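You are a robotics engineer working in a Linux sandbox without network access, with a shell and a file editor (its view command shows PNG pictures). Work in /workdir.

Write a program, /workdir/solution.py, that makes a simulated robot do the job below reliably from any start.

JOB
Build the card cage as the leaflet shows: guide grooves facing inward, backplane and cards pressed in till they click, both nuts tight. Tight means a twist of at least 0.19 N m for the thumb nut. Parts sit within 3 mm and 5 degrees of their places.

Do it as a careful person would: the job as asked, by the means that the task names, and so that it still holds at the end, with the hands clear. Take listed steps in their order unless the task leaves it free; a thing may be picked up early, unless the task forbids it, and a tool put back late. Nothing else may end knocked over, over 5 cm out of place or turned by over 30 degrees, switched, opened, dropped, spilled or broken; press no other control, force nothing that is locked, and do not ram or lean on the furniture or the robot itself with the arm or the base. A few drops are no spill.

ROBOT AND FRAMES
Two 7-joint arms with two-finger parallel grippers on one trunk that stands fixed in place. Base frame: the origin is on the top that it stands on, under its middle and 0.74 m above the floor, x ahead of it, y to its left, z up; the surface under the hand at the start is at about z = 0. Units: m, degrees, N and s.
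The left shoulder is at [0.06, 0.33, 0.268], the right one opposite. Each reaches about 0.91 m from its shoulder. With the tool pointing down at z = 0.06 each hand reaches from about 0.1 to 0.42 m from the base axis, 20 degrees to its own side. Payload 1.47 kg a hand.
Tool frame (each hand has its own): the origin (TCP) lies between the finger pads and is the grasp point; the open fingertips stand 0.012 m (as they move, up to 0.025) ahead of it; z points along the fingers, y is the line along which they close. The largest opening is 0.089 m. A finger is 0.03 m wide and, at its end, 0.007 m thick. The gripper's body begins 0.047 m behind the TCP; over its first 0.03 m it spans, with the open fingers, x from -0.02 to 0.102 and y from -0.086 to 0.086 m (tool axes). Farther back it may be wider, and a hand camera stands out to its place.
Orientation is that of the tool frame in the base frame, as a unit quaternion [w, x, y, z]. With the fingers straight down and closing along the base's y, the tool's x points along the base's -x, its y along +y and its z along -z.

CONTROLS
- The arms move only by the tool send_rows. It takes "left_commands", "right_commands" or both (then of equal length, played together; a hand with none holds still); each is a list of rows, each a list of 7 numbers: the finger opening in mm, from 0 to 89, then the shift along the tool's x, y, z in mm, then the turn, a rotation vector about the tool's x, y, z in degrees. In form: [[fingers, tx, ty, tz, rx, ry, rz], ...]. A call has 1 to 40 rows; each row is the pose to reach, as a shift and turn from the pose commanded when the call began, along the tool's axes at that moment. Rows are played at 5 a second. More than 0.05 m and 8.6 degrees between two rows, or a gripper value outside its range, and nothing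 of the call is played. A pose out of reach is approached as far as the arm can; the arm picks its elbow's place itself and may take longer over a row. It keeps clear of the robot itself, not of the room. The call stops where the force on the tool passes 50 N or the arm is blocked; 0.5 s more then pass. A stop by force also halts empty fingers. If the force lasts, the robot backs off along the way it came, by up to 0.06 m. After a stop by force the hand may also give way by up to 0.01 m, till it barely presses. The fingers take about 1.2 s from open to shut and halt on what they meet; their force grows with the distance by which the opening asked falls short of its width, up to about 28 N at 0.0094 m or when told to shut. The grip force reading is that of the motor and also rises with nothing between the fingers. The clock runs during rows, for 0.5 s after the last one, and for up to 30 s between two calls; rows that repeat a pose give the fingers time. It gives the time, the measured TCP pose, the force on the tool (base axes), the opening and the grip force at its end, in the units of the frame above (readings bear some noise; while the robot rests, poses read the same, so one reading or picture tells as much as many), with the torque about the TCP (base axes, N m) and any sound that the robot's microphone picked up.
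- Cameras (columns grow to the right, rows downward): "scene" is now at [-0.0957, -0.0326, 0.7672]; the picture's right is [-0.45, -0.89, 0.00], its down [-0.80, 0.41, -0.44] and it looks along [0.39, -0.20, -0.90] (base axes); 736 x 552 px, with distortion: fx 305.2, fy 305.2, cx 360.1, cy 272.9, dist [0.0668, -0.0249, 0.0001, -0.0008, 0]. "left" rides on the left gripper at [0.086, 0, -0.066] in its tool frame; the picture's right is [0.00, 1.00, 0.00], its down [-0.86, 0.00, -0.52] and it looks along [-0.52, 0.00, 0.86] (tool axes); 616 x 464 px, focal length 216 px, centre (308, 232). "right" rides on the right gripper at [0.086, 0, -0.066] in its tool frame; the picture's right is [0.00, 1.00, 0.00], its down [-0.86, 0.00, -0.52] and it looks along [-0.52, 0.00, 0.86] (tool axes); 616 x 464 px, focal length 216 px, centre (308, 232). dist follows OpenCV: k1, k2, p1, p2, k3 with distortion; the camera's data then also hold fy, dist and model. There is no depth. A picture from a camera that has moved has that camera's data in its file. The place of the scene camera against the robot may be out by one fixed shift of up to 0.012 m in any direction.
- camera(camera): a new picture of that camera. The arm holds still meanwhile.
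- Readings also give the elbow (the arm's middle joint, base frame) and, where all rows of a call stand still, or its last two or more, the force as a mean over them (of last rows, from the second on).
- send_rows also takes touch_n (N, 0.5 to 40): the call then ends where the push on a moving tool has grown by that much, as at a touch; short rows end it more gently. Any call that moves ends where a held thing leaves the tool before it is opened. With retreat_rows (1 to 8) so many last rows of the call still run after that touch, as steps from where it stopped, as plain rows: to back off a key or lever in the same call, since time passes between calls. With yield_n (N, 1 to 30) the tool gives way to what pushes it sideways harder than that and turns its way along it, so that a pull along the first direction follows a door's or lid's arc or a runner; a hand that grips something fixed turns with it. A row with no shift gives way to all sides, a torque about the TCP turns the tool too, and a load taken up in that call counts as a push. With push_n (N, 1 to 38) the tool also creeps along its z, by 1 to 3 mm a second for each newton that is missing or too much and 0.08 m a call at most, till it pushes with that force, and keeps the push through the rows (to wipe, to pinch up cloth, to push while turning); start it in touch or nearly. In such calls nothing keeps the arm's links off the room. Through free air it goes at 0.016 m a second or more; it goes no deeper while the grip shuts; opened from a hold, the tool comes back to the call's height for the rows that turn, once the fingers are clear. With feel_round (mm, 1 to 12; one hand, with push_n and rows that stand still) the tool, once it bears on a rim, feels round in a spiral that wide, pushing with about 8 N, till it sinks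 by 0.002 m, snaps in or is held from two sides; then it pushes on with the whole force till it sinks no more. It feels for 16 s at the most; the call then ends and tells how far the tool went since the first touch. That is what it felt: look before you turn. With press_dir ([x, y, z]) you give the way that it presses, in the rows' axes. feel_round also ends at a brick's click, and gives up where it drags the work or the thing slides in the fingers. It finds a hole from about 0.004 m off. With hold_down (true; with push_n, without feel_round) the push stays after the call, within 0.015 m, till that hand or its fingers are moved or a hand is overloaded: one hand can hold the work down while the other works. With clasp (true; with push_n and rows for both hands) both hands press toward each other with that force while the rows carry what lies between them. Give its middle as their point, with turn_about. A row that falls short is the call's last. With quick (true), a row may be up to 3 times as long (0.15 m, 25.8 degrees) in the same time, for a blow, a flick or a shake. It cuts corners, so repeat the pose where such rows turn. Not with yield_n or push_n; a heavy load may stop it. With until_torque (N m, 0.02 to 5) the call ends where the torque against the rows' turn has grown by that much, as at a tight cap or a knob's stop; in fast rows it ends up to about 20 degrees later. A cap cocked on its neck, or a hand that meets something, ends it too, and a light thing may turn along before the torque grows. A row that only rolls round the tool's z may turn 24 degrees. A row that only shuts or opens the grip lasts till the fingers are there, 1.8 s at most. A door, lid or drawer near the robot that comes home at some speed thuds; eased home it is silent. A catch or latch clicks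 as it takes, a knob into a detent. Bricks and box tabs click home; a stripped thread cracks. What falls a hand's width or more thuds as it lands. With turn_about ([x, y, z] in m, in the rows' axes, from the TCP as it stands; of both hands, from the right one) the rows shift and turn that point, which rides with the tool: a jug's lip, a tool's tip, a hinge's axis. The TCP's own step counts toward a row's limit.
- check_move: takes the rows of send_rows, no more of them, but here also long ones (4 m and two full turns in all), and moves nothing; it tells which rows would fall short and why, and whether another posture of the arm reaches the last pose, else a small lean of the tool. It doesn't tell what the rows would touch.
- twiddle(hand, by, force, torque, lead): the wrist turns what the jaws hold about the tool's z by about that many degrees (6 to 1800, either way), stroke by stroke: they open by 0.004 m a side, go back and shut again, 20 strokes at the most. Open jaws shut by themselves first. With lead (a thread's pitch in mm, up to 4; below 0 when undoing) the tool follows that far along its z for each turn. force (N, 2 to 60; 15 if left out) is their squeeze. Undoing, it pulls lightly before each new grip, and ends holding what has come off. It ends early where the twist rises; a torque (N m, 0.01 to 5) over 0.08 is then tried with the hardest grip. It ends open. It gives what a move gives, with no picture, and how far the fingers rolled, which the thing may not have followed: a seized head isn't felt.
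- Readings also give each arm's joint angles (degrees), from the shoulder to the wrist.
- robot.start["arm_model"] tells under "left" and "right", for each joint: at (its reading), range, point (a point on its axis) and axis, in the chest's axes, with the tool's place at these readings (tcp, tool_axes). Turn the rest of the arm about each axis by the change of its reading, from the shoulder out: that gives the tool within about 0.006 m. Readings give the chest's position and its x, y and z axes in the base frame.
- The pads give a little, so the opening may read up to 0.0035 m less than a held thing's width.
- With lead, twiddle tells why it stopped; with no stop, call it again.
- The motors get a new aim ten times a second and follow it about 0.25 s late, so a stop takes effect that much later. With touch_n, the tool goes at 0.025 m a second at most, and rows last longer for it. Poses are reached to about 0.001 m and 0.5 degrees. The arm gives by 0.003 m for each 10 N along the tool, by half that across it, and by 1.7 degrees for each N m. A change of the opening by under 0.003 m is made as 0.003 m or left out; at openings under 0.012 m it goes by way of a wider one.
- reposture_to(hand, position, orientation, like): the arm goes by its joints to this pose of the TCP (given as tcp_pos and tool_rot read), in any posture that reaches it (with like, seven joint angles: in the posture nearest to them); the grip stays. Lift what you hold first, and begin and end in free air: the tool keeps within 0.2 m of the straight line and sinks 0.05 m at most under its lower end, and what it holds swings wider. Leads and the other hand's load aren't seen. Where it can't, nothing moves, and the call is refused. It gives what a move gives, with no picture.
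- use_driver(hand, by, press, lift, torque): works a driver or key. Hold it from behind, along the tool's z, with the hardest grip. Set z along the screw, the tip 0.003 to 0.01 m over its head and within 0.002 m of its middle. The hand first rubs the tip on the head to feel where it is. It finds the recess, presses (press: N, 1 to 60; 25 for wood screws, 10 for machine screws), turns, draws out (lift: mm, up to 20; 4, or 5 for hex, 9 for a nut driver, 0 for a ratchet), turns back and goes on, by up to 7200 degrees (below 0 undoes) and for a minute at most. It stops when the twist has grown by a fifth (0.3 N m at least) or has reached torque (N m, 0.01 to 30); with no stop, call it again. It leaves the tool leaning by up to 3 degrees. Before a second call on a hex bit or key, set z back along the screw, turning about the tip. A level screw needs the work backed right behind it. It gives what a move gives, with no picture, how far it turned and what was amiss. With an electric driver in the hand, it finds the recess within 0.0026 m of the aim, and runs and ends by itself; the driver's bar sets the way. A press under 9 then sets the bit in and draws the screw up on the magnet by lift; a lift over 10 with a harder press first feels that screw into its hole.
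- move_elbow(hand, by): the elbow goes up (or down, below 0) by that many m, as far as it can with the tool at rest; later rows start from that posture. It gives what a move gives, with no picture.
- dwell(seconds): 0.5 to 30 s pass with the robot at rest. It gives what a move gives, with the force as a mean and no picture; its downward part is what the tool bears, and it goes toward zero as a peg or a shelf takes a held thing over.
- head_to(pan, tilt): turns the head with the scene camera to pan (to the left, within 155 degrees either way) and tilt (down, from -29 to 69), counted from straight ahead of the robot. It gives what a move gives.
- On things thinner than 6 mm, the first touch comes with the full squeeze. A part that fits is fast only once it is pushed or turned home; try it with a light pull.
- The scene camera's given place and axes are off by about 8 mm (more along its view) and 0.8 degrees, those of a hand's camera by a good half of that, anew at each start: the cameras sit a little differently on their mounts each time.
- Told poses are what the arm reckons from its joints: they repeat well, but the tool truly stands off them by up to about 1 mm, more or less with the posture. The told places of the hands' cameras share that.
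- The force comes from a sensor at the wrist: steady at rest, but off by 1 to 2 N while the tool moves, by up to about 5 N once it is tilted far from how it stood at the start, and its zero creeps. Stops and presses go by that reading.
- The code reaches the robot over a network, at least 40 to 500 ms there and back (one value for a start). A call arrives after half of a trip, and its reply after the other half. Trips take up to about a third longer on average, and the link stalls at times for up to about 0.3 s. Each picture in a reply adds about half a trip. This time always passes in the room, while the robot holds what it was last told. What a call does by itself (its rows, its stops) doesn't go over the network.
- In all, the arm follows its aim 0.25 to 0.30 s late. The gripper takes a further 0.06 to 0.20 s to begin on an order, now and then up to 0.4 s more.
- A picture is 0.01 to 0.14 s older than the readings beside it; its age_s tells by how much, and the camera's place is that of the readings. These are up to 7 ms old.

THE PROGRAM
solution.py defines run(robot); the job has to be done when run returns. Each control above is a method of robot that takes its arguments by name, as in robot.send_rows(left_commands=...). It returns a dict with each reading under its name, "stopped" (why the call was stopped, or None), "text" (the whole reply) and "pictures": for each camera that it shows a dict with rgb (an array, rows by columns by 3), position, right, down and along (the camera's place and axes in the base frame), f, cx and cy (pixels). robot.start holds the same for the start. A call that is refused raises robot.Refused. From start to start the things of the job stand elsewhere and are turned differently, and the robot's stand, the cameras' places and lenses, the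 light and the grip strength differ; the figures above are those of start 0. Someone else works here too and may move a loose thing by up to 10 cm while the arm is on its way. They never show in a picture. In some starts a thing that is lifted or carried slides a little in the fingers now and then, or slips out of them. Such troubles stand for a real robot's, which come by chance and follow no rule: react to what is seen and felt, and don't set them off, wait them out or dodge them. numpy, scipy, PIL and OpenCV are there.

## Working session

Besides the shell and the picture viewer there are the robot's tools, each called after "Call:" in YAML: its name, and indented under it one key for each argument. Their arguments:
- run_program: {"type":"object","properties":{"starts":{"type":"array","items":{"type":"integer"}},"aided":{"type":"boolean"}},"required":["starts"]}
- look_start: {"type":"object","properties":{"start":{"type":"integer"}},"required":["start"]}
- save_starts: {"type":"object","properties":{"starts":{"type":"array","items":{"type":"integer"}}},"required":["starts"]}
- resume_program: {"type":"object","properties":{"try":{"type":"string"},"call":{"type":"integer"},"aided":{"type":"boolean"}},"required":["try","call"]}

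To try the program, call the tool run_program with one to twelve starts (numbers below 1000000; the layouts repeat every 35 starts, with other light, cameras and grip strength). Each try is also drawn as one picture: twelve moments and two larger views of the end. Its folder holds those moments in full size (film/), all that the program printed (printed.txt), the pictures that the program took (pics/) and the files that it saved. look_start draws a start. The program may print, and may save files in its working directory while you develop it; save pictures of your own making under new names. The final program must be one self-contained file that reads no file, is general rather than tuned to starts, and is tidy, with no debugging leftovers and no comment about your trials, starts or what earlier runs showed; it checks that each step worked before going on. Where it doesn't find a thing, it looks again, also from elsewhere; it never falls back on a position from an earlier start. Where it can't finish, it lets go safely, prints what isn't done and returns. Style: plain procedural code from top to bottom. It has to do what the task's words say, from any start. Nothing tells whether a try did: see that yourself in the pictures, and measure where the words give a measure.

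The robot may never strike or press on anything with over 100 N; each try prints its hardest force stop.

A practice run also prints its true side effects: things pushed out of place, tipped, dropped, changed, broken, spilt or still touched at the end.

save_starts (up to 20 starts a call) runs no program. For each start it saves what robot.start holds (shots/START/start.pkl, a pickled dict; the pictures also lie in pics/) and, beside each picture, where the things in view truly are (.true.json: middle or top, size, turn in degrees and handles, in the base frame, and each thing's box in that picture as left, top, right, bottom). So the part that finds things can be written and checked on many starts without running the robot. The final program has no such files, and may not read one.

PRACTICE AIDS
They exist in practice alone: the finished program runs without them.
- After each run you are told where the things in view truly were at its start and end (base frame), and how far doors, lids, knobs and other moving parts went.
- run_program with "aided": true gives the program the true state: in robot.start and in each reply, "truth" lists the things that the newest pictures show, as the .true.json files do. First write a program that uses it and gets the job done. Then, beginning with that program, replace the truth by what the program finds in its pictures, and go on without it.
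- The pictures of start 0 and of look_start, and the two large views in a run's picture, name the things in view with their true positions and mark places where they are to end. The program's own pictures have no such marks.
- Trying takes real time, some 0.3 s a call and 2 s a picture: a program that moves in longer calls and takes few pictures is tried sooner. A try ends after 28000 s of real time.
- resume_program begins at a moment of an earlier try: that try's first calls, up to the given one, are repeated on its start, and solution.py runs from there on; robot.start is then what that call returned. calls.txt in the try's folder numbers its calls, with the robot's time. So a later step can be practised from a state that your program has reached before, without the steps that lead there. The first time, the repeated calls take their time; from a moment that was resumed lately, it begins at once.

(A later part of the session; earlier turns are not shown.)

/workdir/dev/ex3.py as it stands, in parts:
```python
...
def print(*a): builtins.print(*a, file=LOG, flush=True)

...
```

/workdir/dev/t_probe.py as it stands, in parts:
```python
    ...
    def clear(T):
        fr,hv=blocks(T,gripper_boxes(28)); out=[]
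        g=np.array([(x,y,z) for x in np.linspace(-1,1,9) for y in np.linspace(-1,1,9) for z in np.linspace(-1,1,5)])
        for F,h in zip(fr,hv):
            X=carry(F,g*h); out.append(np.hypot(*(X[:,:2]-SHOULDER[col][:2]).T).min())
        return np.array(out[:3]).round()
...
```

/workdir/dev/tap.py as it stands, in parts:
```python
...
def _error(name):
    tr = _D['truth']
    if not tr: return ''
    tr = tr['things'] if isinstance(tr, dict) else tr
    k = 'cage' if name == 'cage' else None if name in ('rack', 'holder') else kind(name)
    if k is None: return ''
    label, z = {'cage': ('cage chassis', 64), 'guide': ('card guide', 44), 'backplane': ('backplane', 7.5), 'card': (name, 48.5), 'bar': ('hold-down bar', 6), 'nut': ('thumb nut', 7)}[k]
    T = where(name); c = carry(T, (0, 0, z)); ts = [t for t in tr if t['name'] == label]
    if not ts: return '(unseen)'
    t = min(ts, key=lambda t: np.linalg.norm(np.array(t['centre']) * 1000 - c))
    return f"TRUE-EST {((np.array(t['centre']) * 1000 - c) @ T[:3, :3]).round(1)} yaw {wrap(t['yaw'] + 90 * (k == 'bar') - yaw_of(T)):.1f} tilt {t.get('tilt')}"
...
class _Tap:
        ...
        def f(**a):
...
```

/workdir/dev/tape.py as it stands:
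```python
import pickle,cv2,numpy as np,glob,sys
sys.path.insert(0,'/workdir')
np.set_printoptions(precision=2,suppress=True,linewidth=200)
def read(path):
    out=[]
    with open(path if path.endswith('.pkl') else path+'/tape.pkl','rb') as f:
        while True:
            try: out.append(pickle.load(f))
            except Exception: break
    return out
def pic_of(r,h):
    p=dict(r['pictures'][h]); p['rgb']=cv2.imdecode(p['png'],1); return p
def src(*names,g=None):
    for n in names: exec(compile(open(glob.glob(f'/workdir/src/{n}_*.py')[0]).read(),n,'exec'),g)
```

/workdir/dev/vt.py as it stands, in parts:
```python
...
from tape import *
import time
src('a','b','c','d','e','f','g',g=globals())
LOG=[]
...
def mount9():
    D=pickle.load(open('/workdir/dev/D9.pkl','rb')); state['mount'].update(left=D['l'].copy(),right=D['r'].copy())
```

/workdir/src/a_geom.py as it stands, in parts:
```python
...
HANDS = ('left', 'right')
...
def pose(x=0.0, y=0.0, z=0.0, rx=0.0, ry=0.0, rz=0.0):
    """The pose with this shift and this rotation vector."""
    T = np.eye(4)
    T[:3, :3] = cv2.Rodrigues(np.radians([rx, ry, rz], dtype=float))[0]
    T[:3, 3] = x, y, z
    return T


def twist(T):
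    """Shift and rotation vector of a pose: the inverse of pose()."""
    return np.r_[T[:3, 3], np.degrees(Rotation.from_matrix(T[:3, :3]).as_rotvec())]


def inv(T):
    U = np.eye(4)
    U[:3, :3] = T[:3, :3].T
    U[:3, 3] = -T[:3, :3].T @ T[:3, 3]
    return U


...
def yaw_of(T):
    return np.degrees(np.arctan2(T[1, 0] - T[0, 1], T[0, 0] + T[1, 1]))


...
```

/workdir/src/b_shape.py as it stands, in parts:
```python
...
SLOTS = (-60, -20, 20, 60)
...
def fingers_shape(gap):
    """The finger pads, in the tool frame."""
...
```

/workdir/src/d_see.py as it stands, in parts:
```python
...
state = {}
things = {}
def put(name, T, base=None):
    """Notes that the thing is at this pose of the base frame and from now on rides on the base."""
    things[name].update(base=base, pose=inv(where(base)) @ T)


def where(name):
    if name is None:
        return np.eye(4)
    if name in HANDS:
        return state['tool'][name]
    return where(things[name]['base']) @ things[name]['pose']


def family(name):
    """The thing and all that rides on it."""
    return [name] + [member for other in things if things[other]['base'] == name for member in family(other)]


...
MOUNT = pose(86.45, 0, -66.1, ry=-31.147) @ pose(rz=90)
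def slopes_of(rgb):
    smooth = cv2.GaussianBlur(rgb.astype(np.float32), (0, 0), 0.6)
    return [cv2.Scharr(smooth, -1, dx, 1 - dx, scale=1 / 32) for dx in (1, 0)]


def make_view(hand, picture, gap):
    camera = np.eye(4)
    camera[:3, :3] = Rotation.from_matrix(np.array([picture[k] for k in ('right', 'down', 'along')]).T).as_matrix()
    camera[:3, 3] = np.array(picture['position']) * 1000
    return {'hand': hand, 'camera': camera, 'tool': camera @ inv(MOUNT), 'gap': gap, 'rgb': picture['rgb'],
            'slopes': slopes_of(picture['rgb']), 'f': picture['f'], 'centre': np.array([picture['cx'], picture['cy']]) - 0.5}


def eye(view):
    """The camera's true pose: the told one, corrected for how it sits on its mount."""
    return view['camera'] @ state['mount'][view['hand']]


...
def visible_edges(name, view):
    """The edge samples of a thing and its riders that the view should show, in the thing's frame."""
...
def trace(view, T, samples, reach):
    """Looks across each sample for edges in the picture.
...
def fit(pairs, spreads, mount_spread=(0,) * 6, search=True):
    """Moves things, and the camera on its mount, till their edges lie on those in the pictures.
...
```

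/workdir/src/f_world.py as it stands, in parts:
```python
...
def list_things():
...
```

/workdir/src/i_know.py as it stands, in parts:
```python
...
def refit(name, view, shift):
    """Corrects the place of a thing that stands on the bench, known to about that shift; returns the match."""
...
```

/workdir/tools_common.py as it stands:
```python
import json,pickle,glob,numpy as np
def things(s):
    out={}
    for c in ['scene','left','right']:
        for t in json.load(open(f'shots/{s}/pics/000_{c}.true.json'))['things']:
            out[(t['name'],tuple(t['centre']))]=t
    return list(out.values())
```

```bash
cd /workdir && sed -i "s/src('a','b','c','d','e','f','g',g=globals())/src(*sorted({os.path.basename(f)[0] for f in glob.glob('\/workdir\/src\/[a-z]_*.py')}),g=globals())\ndef _error(n): return ''\ndef _snap(n): pass/; s/^import time/import time,os/" dev/vt.py && cat >> dev/vt.py <<'EOF'
def shots_of(d):
    """(call number, view, world, mounts, truth) for each picture of a run"""
    V=[];gap={'left':89,'right':89};k=0
    for n,a,r in read(d):
        if isinstance(r,str): continue
        if n=='camera':
            h=a['camera']; V.append(dict(n=k,view=make_view(h,pic_of(r,h),gap[h]),world=r['world'][0],mount=r['world'][1],truth=r.get('truth')))
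        elif 'left_finger_gap' in r: gap={h:r[h+'_finger_gap']*1000 for h in HANDS}
        k+=1
    return V
def restore(s):
    if not things: list_things()
    for n,(b,T) in s['world'].items():
        if n in things: things[n].update(base=b,pose=T.copy())
    state.update(mount={h:T.copy() for h,T in s['mount'].items()},tool={h:pose(z=9000) for h in HANDS},parked=set()); state['tool'][s['view']['hand']]=s['view']['tool']
EOF
cat > dev/t_bundle.py <<'EOF'
import sys; sys.path.insert(0,'/workdir/dev')
from vt import *
def bundle(S,hand,names,M0,fix_z=False,label=''):
    S=[s for s in S if s['view']['hand']==hand]
    restore(S[-1]); P={n:where(n) for n in names}; M=M0.copy(); items=[]
    last={n:things[n]['pose'].copy() for n in things}
    for s in S:
        if s['world']['cage'][1][2,3]<-100: s=dict(s,world=W0)
        restore(s); state['mount'][hand]=M
        for n in names: put(n,P[n])
        for n in names:
            if np.linalg.norm(P[n][:2,3]-s['view']['tool'][:2,3])<260:
                sm=visible_edges(n,s['view'])
                if len(sm[0])>50: items.append((n,s['view'],sm))
    for it in range(8):
        N=np.zeros((6*len(names)+6,)*2); g=np.zeros(len(N)); state['mount'][hand]=M; ms=[]
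        for n,v,sm in items:
            w,o,a,b=trace(v,P[n],sm,4); w=w/(1+(o/(1.2 if it<3 else 0.6))**2)**2; k=np.arange(len(w)),w.argmax(1); w,o=w[k],o[k]
            J=np.zeros((len(w),len(N))); J[:,6*names.index(n):][:,:6]=a; J[:,-6:]=b; N+=J.T@(J*w[:,None]); g+=J.T@(w*o); ms.append(np.mean((w>0)&(abs(o)<0.9)))
        pr=np.r_[np.tile([0,0,0,1e8,1e8,0],len(names)),np.zeros(6)]+1e-3
        d=np.linalg.solve(N+np.diag(pr),g)
        for k,n in enumerate(names): P[n]=P[n]@pose(*d[6*k:6*k+6])
        M=M@pose(*d[-6:])
    print(label,hand,len(items),'views; mount change (tool axes)',twist(MOUNT@M@inv(M0)@inv(MOUNT)),'cam',twist(inv(M0)@M),{n:twist(P[n])[[0,1,2,5]] for n in names},round(np.mean(ms),2))
    return M
for d,hand in (('runs/012_start1','left'),('runs/012_start9','left'),('runs/012_start6','right')):
    S=shots_of(d); things.clear(); W0=S[12]['world']; M0=S[-1]['mount'][hand]
    S=[s for s in S if not any(b=='cage' for n,(b,T) in s['world'].items() if 'card' in n)]
    bundle(S,hand,['cage','holder'],M0,label=d[-7:])
    bundle(S,hand,['cage'],M0,label=d[-7:])
    bundle(S,hand,['holder'],M0,label=d[-7:])
EOF
python3 dev/t_bundle.py
```

```text
_start1 left 83 views; mount change (tool axes) [ 0.4  -0.16 -2.8  -0.05 -0.07 -0.06] cam [-0.3   0.95 -2.56 -0.07  0.07 -0.03] {'cage': array([307.96, 247.63,   2.53,  -5.66]), 'holder': array([374.44, 494.87,   0.7 ,  90.  ])} 0.8
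_start1 left 59 views; mount change (tool axes) [ 0.4  -0.15 -2.87 -0.05 -0.08 -0.06] cam [-0.29  0.99 -2.61 -0.07  0.07 -0.03] {'cage': array([307.95, 247.64,   2.61,  -5.66])} 0.79
_start1 left 24 views; mount change (tool axes) [ 0.67 -0.18 -7.12  0.02 -0.01 -0.08] cam [-0.25  3.05 -6.45 -0.01  0.02 -0.08] {'holder': array([374.74, 494.96,   4.84,  90.02])} 0.8
_start9 left 73 views; mount change (tool axes) [ 0.56 -0.1  -2.77 -0.01 -0.1   0.1 ] cam [ 0.06  0.73 -2.59 -0.11 -0.04  0.09] {'cage': array([ 372.74,  143.89,    2.04, -100.62]), 'holder': array([373.99, 394.31,   0.56,  89.94])} 0.79
_start9 left 42 views; mount change (tool axes) [ 0.56 -0.1  -0.97 -0.01 -0.11  0.1 ] cam [ 0.06 -0.19 -1.05 -0.11 -0.05  0.09] {'cage': array([ 372.73,  143.89,    0.25, -100.61])} 0.76
_start9 left 31 views; mount change (tool axes) [  0.59  -0.15 -21.85  -0.05  -0.1    0.12] cam [  0.07  10.44 -19.03  -0.1   -0.02   0.13] {'holder': array([374.07, 394.33,  19.63,  89.93])} 0.83
_start6 right 65 views; mount change (tool axes) [ 1.09 -0.28 -2.37 -0.06 -0.19 -0.1 ] cam [-0.5  -0.04 -2.45 -0.19  0.1  -0.05] {'cage': array([ 413.2 , -289.77,    3.25,   36.53]), 'holder': array([268.46, -20.68,   1.4 , 134.97])} 0.78
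_start6 right 44 views; mount change (tool axes) [ 0.84 -0.32 -2.09 -0.06 -0.17 -0.1 ] cam [-0.54  0.07 -2.1  -0.17  0.11 -0.05] {'cage': array([ 413.1 , -289.59,    2.98,   36.53])} 0.77
_start6 right 21 views; mount change (tool axes) [  1.78  -0.12 -10.97  -0.02  -0.31   0.01] cam [ -0.14   3.64 -10.07  -0.31   0.01   0.01] {'holder': array([268.82, -20.42,   9.92, 134.87])} 0.8
```

```bash
cd /workdir && cat > dev/t_resid.py <<'EOF'
# mean residual (mm, outward +) of every model edge of a thing, over the close views of several runs
import sys; sys.path.insert(0,'/workdir/dev')
from vt import *
from collections import defaultdict
def resid(name,runs,pick,key):
    R=defaultdict(list)
    for d,hand,dm in runs:
        S=[s for s in shots_of(d)[12:] if s['view']['hand']==hand]; things.clear()
        for s in S:
            restore(s); v=s['view']; state['mount'][hand]=state['mount'][hand]@inv(MOUNT)@pose(*dm)@MOUNT
            if not pick(s): continue
            refit(name,v,1.5); T=where(name); put(name,pose(*T[:2,3],0,rz=yaw_of(T))); fit([(name,v)],{name:(1,1,0,0,0,.5)},search=False)
            for m in family(name):
                sm=visible_edges(m,v) if m!=name else None
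                if sm is None:
                    riders={o:things[o]['base'] for o in things if things[o]['base']==name}
                    for o in riders: put(o,where(o),None)
                    sm=visible_edges(m,v)
                    for o in riders: put(o,where(o),name)
                if not len(sm[0]): continue
                w,o,a,_=trace(v,where(m),sm,3); w=w/(1+(o/1.5)**2)**2; k=np.arange(len(w)),w.argmax(1); w,o=w[k],o[k]
                for p,t,ww,oo,aa in zip(sm[0],sm[1],w,o,a):
                    if ww>0.1: R[key(m,p,t)].append((oo,*aa[:3]))
    for k in sorted(R,key=str):
        A=np.array(R[k]); 
        if len(A)<150: continue
        x=np.linalg.solve(A[:,1:].T@A[:,1:]+np.eye(3)*len(A)*0.01,A[:,1:].T@A[:,0])
        print(k,len(A),'mean px',round(np.median(A[:,0]),2),'best shift',x)
runs=[('runs/012_start1','left',(0.4,-.16,0,-.05,-.07,-.06)),('runs/012_start9','left',(0.56,-.1,0,0,-.1,.1)),('runs/012_start6','right',(1.09,-.28,0.8,-.06,-.19,-.1))]
near=lambda n,z:(lambda s:np.linalg.norm(where(n)[:2,3]-s['view']['tool'][:2,3])<90 and s['view']['tool'][2,3]<z)
def key(m,p,t):
    ax=int(abs(t).argmax()); q=p.round(0); q[ax]=0
    if m=='holder' and abs(t).max()<0.999 or abs(p[2]-4.5)<.01: return ('screw',)
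    return (m.split()[-1] if 'card' in m else m.split()[0],'xyz'[ax],*q.tolist())
resid('holder',runs,near('holder',140),key)
resid('rack',runs,near('rack',150),key)
EOF
python3 dev/t_resid.py
```

```text
('guide', 'x', 0.0, -6.0, 88.0) 213 mean px 1.24 best shift [-0.   -0.03 -1.41]
('guide', 'y', -7.0, 0.0, 88.0) 176 mean px 0.05 best shift [-0.05 -0.   -1.61]
('guide', 'y', 7.0, 0.0, 88.0) 300 mean px 0.98 best shift [-0.12  0.   -1.  ]
('guide', 'z', -7.0, -6.0, 0.0) 1649 mean px -0.14 best shift [-0.12  0.02  0.  ]
('guide', 'z', -7.0, 6.0, 0.0) 1566 mean px 0.04 best shift [-0.01 -0.09  0.  ]
('guide', 'z', 7.0, -6.0, 0.0) 1368 mean px -0.18 best shift [ 0.11 -0.08  0.  ]
('guide', 'z', 7.0, 6.0, 0.0) 1982 mean px -0.04 best shift [ 0.14 -0.11  0.  ]
('holder', 'x', 0.0, -40.0, -0.0) 1465 mean px -0.03 best shift [-0.    0.06 -0.43]
('holder', 'x', 0.0, 40.0, 4.0) 557 mean px 1.53 best shift [ 0.   -0.93 -1.43]
('holder', 'y', -95.0, 0.0, 4.0) 365 mean px 1.02 best shift [ 0.38  0.   -1.75]
('holder', 'y', 95.0, 0.0, 4.0) 460 mean px 1.22 best shift [-0.47 -0.   -1.78]
('screw',) 269 mean px 0.01 best shift [-0.29  0.04 -1.19]
('card', 'y', -10.0, 0.0, 78.0) 189 mean px 0.17 best shift [-0.08  0.    0.47]
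('card', 'y', -10.0, 0.0, 81.0) 517 mean px -0.06 best shift [-0.14 -0.   -1.04]
('card', 'y', -6.0, 0.0, 97.0) 152 mean px -0.15 best shift [-0.22 -0.   -1.94]
('card', 'y', 10.0, 0.0, 78.0) 204 mean px -0.34 best shift [ 0.14 -0.   -0.19]
('card', 'y', 10.0, 0.0, 81.0) 517 mean px -0.06 best shift [ 0.14  0.   -1.17]
('card', 'y', 6.0, 0.0, 97.0) 159 mean px 0.14 best shift [ 0.1  -0.   -1.91]
('card', 'z', -1.0, 50.0, 0.0) 178 mean px 0.01 best shift [-0.43 -0.42 -0.  ]
('card', 'z', 1.0, 50.0, 0.0) 173 mean px 0.31 best shift [ 0.01 -0.47  0.  ]
('rack', 'x', 0.0, -58.0, 4.0) 181 mean px 0.73 best shift [-0.    0.74 -0.59]
('rack', 'x', 0.0, 58.0, 0.0) 548 mean px 0.05 best shift [ 0.   -0.04  0.02]
('rack', 'y', -102.0, 0.0, 4.0) 181 mean px 0.51 best shift [-0.23  0.   -2.22]
```

```bash
cd /workdir && cat > /tmp/r2.py <<'EOF'
exec(open('/workdir/dev/t_resid.py').read().split("runs=[")[0])
runs=[('runs/012_start1','left',(0.4,-.16,-1.9,-.05,-.07,-.06)),('runs/012_start9','left',(0.56,-.1,-2.0,0,-.1,.1)),('runs/012_start6','right',(1.09,-.28,-1.0,-.06,-.19,-.1))]
near=lambda n,z:(lambda s:np.linalg.norm(where(n)[:2,3]-s['view']['tool'][:2,3])<130 and s['view']['tool'][2,3]<z)
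def key(m,p,t):
    if m!='cage': 
        ax=int(abs(t).argmax()); q=p.round(0); q[ax]=0
        if m=='backplane':
            if abs(p[2]-1.6)<.01 and abs(abs(p[0])-84)<4 and abs(p[1]+20)<4: return ('bp hole',)
            if abs(p[2]-13.1)<.01: return ('bp slot',)
            if abs(p[2]-14.6)<.01: return ('bp conn top','xyz'[ax])
            if ax==2 and p[2]>1.6: return ('bp conn side',)
            if abs(p[1]+34)<4 and abs(p[0])<85: return ('bp mark','xyz'[ax])
        return (m.split()[-1] if 'card' in m else m.split()[0],'xyz'[ax],*q.tolist())
    ax='xyz'[int(abs(t).argmax())]; z=round(p[2],1)
    if z==14: return ('standoff',)
    if z==128: return ('studtop',)
    if ax=='z' and z>104: return ('stud',)
    if z in(27,25.2) and abs(p[0])<80:
        c=np.array([SLOTS[int(np.argmin(abs(np.array(SLOTS)-p[0])))],52*np.sign(p[1])]); return ('socket',z,ax,float(np.sign((p[:2]-c)[1 if ax=='x' else 0]*(np.sign(p[1]) if ax=='x' else 1))))
    if 27.9<z<68.1 and abs(p[1])<60: return ('vent',ax,z if ax!='z' else 0,round(p[0]))
    q=p.round(0); q['xyz'.index(ax)]=0
    return ('cage',ax,*q.tolist())
resid('cage',runs,near('cage',260),key)
# fingers
R=defaultdict(list)
for d,hand,dm in runs:
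    S=shots_of(d); things.clear(); restore(S[-1]); state['mount'][hand]=state['mount'][hand]@inv(MOUNT)@pose(*dm)@MOUNT
    V=[s['view'] for s in S[:12] if s['view']['hand']==hand]; f={**V[0],'slopes':slopes_of(np.max([v['rgb'] for v in V],0))}
    things['fingers']={'shape':fingers_shape(f['gap']),'pose':f['tool'],'base':None}; sm=visible_edges('fingers',f)
    w,o,a,_=trace(f,where('fingers'),sm,4); w=w/(1+(o/2.5)**2)**2; k=np.arange(len(w)),w.argmax(1); w,o=w[k],o[k]; G=defaultdict(list)
    for p,t,ww,oo,aa in zip(sm[0],sm[1],w,o,a):
        ax=int(abs(t).argmax()); q=p.round(0); q[ax]=0
        if ww>0.1: G[('xyz'[ax],*q.tolist())].append((oo,*aa[:3]))
    print(d,f['gap']); 
    for k in sorted(G): A=np.array(G[k]); print('  ',k,len(A),np.median(A,0))
    del things['fingers']
EOF
python3 /tmp/r2.py
```

```text
('backplane', 'x', 0.0, -23.0, 2.0) 199 mean px 0.66 best shift [-0.    0.14  1.32]
('backplane', 'x', 0.0, -39.0, -0.0) 1577 mean px 0.03 best shift [0.   0.03 0.18]
('backplane', 'x', 0.0, -39.0, 2.0) 2892 mean px 0.01 best shift [-0.    0.06  0.32]
('backplane', 'x', 0.0, -9.0, 2.0) 294 mean px 0.38 best shift [ 0.   -0.21  1.63]
('backplane', 'x', 0.0, 39.0, 0.0) 667 mean px -0.23 best shift [-0.    0.26 -0.16]
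('backplane', 'x', 0.0, 39.0, 2.0) 4037 mean px -0.25 best shift [-0.    0.11  0.35]
('backplane', 'x', 0.0, 4.0, 2.0) 263 mean px 0.52 best shift [-0.    0.26  0.63]
('backplane', 'y', -14.0, 0.0, 2.0) 787 mean px 0.23 best shift [-0.16  0.    0.5 ]
('backplane', 'y', -26.0, 0.0, 2.0) 268 mean px 0.43 best shift [ 0.67  0.   -0.35]
('backplane', 'y', -54.0, 0.0, 2.0) 1113 mean px 0.4 best shift [-0.14  0.    0.68]
('backplane', 'y', -92.0, 0.0, 2.0) 3016 mean px -0.25 best shift [-0.07 -0.    0.54]
('backplane', 'y', 14.0, 0.0, 2.0) 429 mean px 0.48 best shift [ 0.68 -0.   -0.37]
('backplane', 'y', 26.0, 0.0, 2.0) 367 mean px 0.14 best shift [-0.35  0.   -0.01]
('backplane', 'y', 54.0, 0.0, 2.0) 682 mean px 0.54 best shift [ 0.64 -0.    0.09]
('backplane', 'y', 92.0, 0.0, 2.0) 2683 mean px -0.28 best shift [0.22 0.   0.36]
('bar', 'y', -8.0, 0.0, 12.0) 393 mean px 0.97 best shift [ 0.6  -0.   -0.41]
('bar', 'y', 8.0, 0.0, 0.0) 164 mean px 0.01 best shift [-0.88  0.   -1.61]
('bar', 'y', 8.0, 0.0, 12.0) 357 mean px -0.29 best shift [ 0.28 -0.   -0.6 ]
('bp conn side',) 2120 mean px 0.06 best shift [ 0.03 -0.11  0.  ]
('bp conn top', 'x') 2178 mean px -0.62 best shift [ 0.   -0.18  1.31]
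('bp conn top', 'y') 5865 mean px -0.36 best shift [-0.02 -0.    0.9 ]
('bp hole',) 2326 mean px 0.29 best shift [ 0.08 -0.01  0.64]
('bp mark', 'x') 1846 mean px 0.05 best shift [0.   0.11 1.  ]
('bp mark', 'y') 1992 mean px -0.09 best shift [0.15 0.   1.15]
('bp slot',) 4841 mean px -0.26 best shift [ 0.03 -0.15  0.15]
('cage', 'x', 0.0, -68.0, 6.0) 9562 mean px -0.16 best shift [ 0.   -0.02 -0.21]
('cage', 'x', 0.0, 23.0, 100.0) 507 mean px 0.38 best shift [0.   0.14 1.05]
('cage', 'x', 0.0, 37.0, 100.0) 451 mean px -0.01 best shift [0.   0.05 0.81]
('cage', 'x', 0.0, 68.0, 6.0) 6179 mean px -0.52 best shift [-0.    0.27  1.36]
('cage', 'y', -115.0, 0.0, 83.0) 5256 mean px -0.23 best shift [-0.55 -0.   -0.5 ]
('cage', 'y', -97.0, 0.0, 100.0) 189 mean px 0.79 best shift [-0.62  0.    0.15]
('cage', 'y', 112.0, 0.0, 83.0) 199 mean px 0.22 best shift [0.24 0.   0.7 ]
('cage', 'y', 115.0, 0.0, 0.0) 158 mean px 0.77 best shift [-0.47 -0.    0.06]
('cage', 'y', 115.0, 0.0, 83.0) 5134 mean px -0.5 best shift [ 0.65 -0.   -0.69]
('cage', 'y', 97.0, 0.0, 100.0) 194 mean px 0.97 best shift [0.73 0.   0.01]
('cage', 'z', -112.0, -68.0, 0.0) 1714 mean px 0.09 best shift [-0.24 -0.04 -0.  ]
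('cage', 'z', -112.0, 68.0, 0.0) 2912 mean px 0.05 best shift [-0.4   0.31 -0.  ]
('cage', 'z', -115.0, -68.0, 0.0) 1918 mean px 0.01 best shift [-0.03  0.22 -0.  ]
('cage', 'z', -115.0, 68.0, 0.0) 312 mean px -0.03 best shift [ 0.37  0.06 -0.  ]
('cage', 'z', 112.0, -68.0, 0.0) 1838 mean px 0.07 best shift [ 0.33 -0.19  0.  ]
('cage', 'z', 112.0, 68.0, 0.0) 2344 mean px 0.06 best shift [0.36 0.26 0.  ]
('cage', 'z', 115.0, -68.0, 0.0) 1876 mean px -0.15 best shift [ 0.18  0.31 -0.  ]
('cage', 'z', 115.0, 68.0, 0.0) 383 mean px -0.03 best shift [-0.02 -0.   -0.  ]
('card', 'x', 0.0, -17.0, 97.0) 396 mean px 0.43 best shift [-0.   -0.08 -0.51]
('card', 'x', 0.0, -32.0, 81.0) 583 mean px 0.26 best shift [-0.    0.07  0.3 ]
('card', 'x', 0.0, -48.0, 81.0) 548 mean px -0.4 best shift [-0.    0.04  0.65]
('card', 'x', 0.0, -53.0, 81.0) 511 mean px -0.43 best shift [-0.   -0.13  0.46]
('card', 'x', 0.0, -54.0, 81.0) 254 mean px -0.56 best shift [ 0.   -0.32  0.33]
('card', 'x', 0.0, 17.0, 81.0) 241 mean px 0.54 best shift [0.   0.18 1.48]
('card', 'x', 0.0, 53.0, 78.0) 208 mean px 0.06 best shift [-0.    0.31  1.63]
('card', 'x', 0.0, 54.0, 78.0) 227 mean px 0.33 best shift [0.   0.01 0.62]
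('card', 'x', 0.0, 54.0, 81.0) 164 mean px -0.5 best shift [0.   0.26 0.15]
('card', 'y', -1.0, 0.0, 9.0) 157 mean px 0.14 best shift [-0.15 -0.    0.83]
('card', 'y', -10.0, 0.0, 78.0) 256 mean px 0.45 best shift [ 0.05 -0.    0.55]
('card', 'y', -10.0, 0.0, 81.0) 2377 mean px -0.15 best shift [-0.05  0.    0.19]
('card', 'y', -6.0, 0.0, 97.0) 1110 mean px -0.11 best shift [-0.2 -0.  -0.3]
('card', 'y', -7.0, 0.0, 81.0) 654 mean px -0.17 best shift [-0.01  0.    0.58]
('card', 'y', 1.0, 0.0, 9.0) 1331 mean px -0.09 best shift [-0.   -0.   -0.19]
('card', 'y', 10.0, 0.0, 78.0) 2625 mean px 0.43 best shift [0.05 0.   1.08]
('card', 'y', 10.0, 0.0, 79.0) 217 mean px 0.39 best shift [0.07 0.   1.19]
('card', 'y', 10.0, 0.0, 81.0) 739 mean px -0.12 best shift [ 0.01 -0.    0.35]
('card', 'y', 6.0, 0.0, 81.0) 935 mean px 0.42 best shift [-0.03 -0.    0.81]
('card', 'y', 6.0, 0.0, 97.0) 301 mean px -0.33 best shift [ 0.27 -0.   -0.3 ]
('card', 'y', 7.0, 0.0, 81.0) 643 mean px 0.16 best shift [0.04 0.   0.42]
('card', 'z', -6.0, 17.0, 0.0) 355 mean px 0.59 best shift [-0.04 -0.62  0.  ]
('card', 'z', 6.0, -17.0, 0.0) 426 mean px 0.73 best shift [-0.24  0.56 -0.  ]
('guide', 'x', 0.0, -6.0, 88.0) 484 mean px 0.05 best shift [-0.    0.18  0.19]
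('guide', 'x', 0.0, 6.0, 88.0) 1552 mean px 0.22 best shift [-0.   -0.09 -0.12]
('guide', 'y', -7.0, 0.0, 88.0) 1776 mean px 0.05 best shift [-0.06 -0.   -0.16]
('guide', 'y', 7.0, 0.0, 88.0) 887 mean px -0.08 best shift [ 0.16 -0.   -0.13]
('guide', 'z', -7.0, -6.0, 0.0) 7062 mean px -0.11 best shift [-0.11 -0.02 -0.  ]
('guide', 'z', -7.0, 6.0, 0.0) 5375 mean px -0.01 best shift [-0.02 -0.03  0.  ]
('guide', 'z', 7.0, -6.0, 0.0) 5688 mean px -0.03 best shift [ 0.05 -0.04  0.  ]
('guide', 'z', 7.0, 6.0, 0.0) 5220 mean px 0.09 best shift [-0.16  0.    0.  ]
('socket', np.float64(25.2), 'x', -1.0) 2518 mean px 0.27 best shift [ 0.   -0.04  1.89]
('socket', np.float64(25.2), 'x', 1.0) 2538 mean px 0.05 best shift [0.   0.08 1.68]
('socket', np.float64(25.2), 'y', -1.0) 1830 mean px -0.34 best shift [-0.16 -0.    1.76]
('socket', np.float64(25.2), 'y', 1.0) 1782 mean px -0.05 best shift [0.15 0.   1.95]
('socket', np.float64(27.0), 'x', -1.0) 5115 mean px 0.28 best shift [ 0.   -0.03  1.36]
('socket', np.float64(27.0), 'x', 1.0) 4565 mean px -0.08 best shift [-0.    0.02  1.17]
('socket', np.float64(27.0), 'y', -1.0) 4402 mean px -0.14 best shift [-0.04 -0.    1.52]
('socket', np.float64(27.0), 'y', 1.0) 4450 mean px -0.1 best shift [0.1  0.   1.56]
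('standoff',) 266 mean px 0.44 best shift [-0.17 -0.17 -1.03]
('stud',) 1798 mean px -0.13 best shift [0.01 0.31 0.  ]
('studtop',) 1201 mean px 0.35 best shift [ 0.11 -0.04 -0.13]
('vent', 'y', np.float64(28.0), -112) 532 mean px 0.97 best shift [0.04 0.   1.69]
('vent', 'y', np.float64(28.0), 112) 526 mean px 0.9 best shift [ 0.05 -0.    1.6 ]
('vent', 'y', np.float64(68.0), -112) 514 mean px -0.98 best shift [-0.54 -0.    0.88]
('vent', 'y', np.float64(68.0), 112) 648 mean px -1.19 best shift [ 0.61 -0.    0.89]
('vent', 'z', 0, -112) 26415 mean px 0.03 best shift [-0.    0.01 -0.  ]
('vent', 'z', 0, 112) 26360 mean px 0.02 best shift [0.06 0.01 0.  ]
('vent', 'z', 0, 115) 454 mean px -0.2 best shift [ 0.21  0.21 -0.  ]
runs/012_start1 88.9
   ('x', 0.0, -44.0, 12.0) 28 [ 1.91 -0.   -1.74 -0.84]
   ('x', 0.0, 44.0, 12.0) 29 [ 1.47 -0.    1.72 -0.93]
   ('y', 15.0, 0.0, 12.0) 9 [ 2.1  -1.47 -0.   -1.27]
   ('z', -15.0, -44.0, 0.0) 35 [ 0.96  0.72 -1.81  0.  ]
   ('z', -15.0, 44.0, 0.0) 35 [ 0.36  0.79  1.78 -0.  ]
runs/012_start9 88.8
   ('x', 0.0, -44.0, 12.0) 28 [ 2.01  0.   -1.74 -0.89]
   ('x', 0.0, 44.0, 12.0) 27 [ 1.57  0.    1.72 -0.9 ]
   ('y', 15.0, 0.0, 12.0) 9 [ 2.4  -1.47 -0.   -1.29]
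   ('z', -15.0, -44.0, 0.0) 35 [ 1.03  0.75 -1.81 -0.  ]
   ('z', -15.0, 44.0, 0.0) 35 [0.38 0.77 1.8  0.  ]
runs/012_start6 88.7
   ('x', 0.0, -44.0, 12.0) 28 [ 1.28  0.   -1.86 -1.04]
   ('x', 0.0, 44.0, 12.0) 29 [ 0.72  0.    1.85 -1.12]
   ('y', 15.0, 0.0, 12.0) 13 [ 0.33 -1.55 -0.   -1.48]
   ('z', -15.0, -44.0, 0.0) 35 [ 1.66  0.81 -1.96 -0.  ]
   ('z', -15.0, 44.0, 0.0) 35 [0.82 0.87 1.94 0.  ]
```

```bash
cd /workdir && ls -la . src dev runs 2>/dev/null | head -100 && wc -l src/*.py
```

```text
.:
total 116
drwxr-xr-x 10 agent agent  4096 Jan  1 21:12 .
drwxr-xr-x 22 root  root   4096 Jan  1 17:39 ..
drwxr-xr-x  2 agent agent  4096 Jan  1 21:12 __pycache__
-rw-r--r--  1 agent agent   506 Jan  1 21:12 build.py
drwxr-xr-x  2 agent agent  4096 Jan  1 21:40 dev
-rwxr-xr-x  1 agent agent   296 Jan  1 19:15 mk.sh
drwxr-xr-x  2 agent agent  4096 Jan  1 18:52 pics
drwxr-xr-x 26 agent agent  4096 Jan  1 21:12 runs
drwxr-xr-x 37 agent agent  4096 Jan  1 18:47 shots
-rw-r--r--  1 agent agent 60389 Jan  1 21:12 solution.py
drwxr-xr-x  2 agent agent  4096 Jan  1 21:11 src
drwxr-xr-x  2 agent agent  4096 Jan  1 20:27 src_v0
drwxr-xr-x  3 agent agent  4096 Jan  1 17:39 start0
-rw-r--r--  1 agent agent   262 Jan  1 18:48 tools_common.py

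dev:
total 188
drwxr-xr-x  2 agent agent  4096 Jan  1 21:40 .
drwxr-xr-x 10 agent agent  4096 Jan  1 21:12 ..
-rw-r--r--  1 agent agent   450 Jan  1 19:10 D9.pkl
-rw-r--r--  1 agent agent 47328 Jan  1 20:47 W010.pkl
-rw-r--r--  1 agent agent 13912 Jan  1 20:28 cal010.pkl
-rw-r--r--  1 agent agent  2215 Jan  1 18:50 ex1.py
-rw-r--r--  1 agent agent  1298 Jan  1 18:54 ex2.py
-rw-r--r--  1 agent agent  3969 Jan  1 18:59 ex3.py
-rw-r--r--  1 agent agent  2162 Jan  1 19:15 ex4.py
-rw-r--r--  1 agent agent  2537 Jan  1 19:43 ex5.py
-rw-r--r--  1 agent agent  1514 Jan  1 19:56 ex6.py
-rw-r--r--  1 agent agent  1962 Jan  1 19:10 fit_cage.py
-rw-r--r--  1 agent agent  2869 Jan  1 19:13 fit_rest.py
-rw-r--r--  1 agent agent   862 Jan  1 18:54 kin0.py
-rw-r--r--  1 agent agent  2932 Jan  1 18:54 kin1.py
-rw-r--r--  1 agent agent  2428 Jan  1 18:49 lib0.py
-rw-r--r--  1 agent agent  3488 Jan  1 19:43 lib1.py
-rw-r--r--  1 agent agent   869 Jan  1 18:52 mont.py
-rw-r--r--  1 agent agent  4245 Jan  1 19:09 pfit.py
-rw-r--r--  1 agent agent  2579 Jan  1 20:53 probe.py
-rw-r--r--  1 agent agent  1725 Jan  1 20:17 survey0.py
-rw-r--r--  1 agent agent  1541 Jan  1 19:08 sweep.py
-rw-r--r--  1 agent agent  1906 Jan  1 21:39 t_bundle.py
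-rw-r--r--  1 agent agent  1568 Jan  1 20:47 t_find.py
-rw-r--r--  1 agent agent  1847 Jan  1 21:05 t_plan.py
-rw-r--r--  1 agent agent  1208 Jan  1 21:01 t_probe.py
-rw-r--r--  1 agent agent  2178 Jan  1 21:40 t_resid.py
-rw-r--r--  1 agent agent  4222 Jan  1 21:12 tap.py
-rw-r--r--  1 agent agent   563 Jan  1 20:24 tape.py
-rw-r--r--  1 agent agent  2623 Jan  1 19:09 vis0.py
-rw-r--r--  1 agent agent  3555 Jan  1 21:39 vt.py

runs:
total 104
drwxr-xr-x 26 agent agent 4096 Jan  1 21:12 .
drwxr-xr-x 10 agent agent 4096 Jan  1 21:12 ..
drwxr-xr-x  3 agent agent 4096 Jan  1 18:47 003_start1
drwxr-xr-x  4 agent agent 4096 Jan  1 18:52 004_start0
drwxr-xr-x  4 agent agent 4096 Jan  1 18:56 005_start23
drwxr-xr-x  4 agent agent 4096 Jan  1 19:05 006_start9
drwxr-xr-x  4 agent agent 4096 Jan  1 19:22 007_start9
drwxr-xr-x  4 agent agent 4096 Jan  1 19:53 008_start9
drwxr-xr-x  4 agent agent 4096 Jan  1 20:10 009_start9
drwxr-xr-x  4 agent agent 4096 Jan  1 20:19 010_start0
drwxr-xr-x  4 agent agent 4096 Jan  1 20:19 010_start13
drwxr-xr-x  4 agent agent 4096 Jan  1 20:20 010_start14
drwxr-xr-x  4 agent agent 4096 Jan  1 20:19 010_start15
drwxr-xr-x  4 agent agent 4096 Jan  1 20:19 010_start17
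drwxr-xr-x  4 agent agent 4096 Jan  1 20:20 010_start2
drwxr-xr-x  4 agent agent 4096 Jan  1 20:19 010_start23
drwxr-xr-x  4 agent agent 4096 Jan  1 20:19 010_start26
drwxr-xr-x  4 agent agent 4096 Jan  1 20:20 010_start30
drwxr-xr-x  4 agent agent 4096 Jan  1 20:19 010_start31
drwxr-xr-x  4 agent agent 4096 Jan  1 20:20 010_start6
drwxr-xr-x  4 agent agent 4096 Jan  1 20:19 010_start8
drwxr-xr-x  4 agent agent 4096 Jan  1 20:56 011_start9
drwxr-xr-x  4 agent agent 4096 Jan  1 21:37 012_start1
drwxr-xr-x  4 agent agent 4096 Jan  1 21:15 012_start3
drwxr-xr-x  4 agent agent 4096 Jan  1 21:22 012_start6
drwxr-xr-x  4 agent agent 4096 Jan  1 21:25 012_start9

src:
total 84
drwxr-xr-x  2 agent agent 4096 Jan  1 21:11 .
drwxr-xr-x 10 agent agent 4096 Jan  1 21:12 ..
-rw-r--r--  1 agent agent 1430 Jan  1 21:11 a_geom.py
-rw-r--r--  1 agent agent 8305 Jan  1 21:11 b_shape.py
-rw-r--r--  1 agent agent 3569 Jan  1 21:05 c_arm.py
-rw-r--r--  1 agent agent 9578 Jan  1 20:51 d_see.py
-rw-r--r--  1 agent agent 6032 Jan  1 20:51 e_find.py
-rw-r--r--  1 agent agent 2119 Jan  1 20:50 f_world.py
-rw-r--r--  1 agent agent 6740 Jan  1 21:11 g_plan.py
-rw-r--r--  1 agent agent 5570 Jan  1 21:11 h_move.py
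-rw-r--r--  1 agent agent 4658 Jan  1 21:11 i_know.py
-rw-r--r--  1 agent agent 8150 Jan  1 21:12 j_work.py
   56 src/a_geom.py
  178 src/b_shape.py
   78 src/c_arm.py
  194 src/d_see.py
  100 src/e_find.py
   47 src/f_world.py
  148 src/g_plan.py
  140 src/h_move.py
  106 src/i_know.py
  186 src/j_work.py
 1233 total
```

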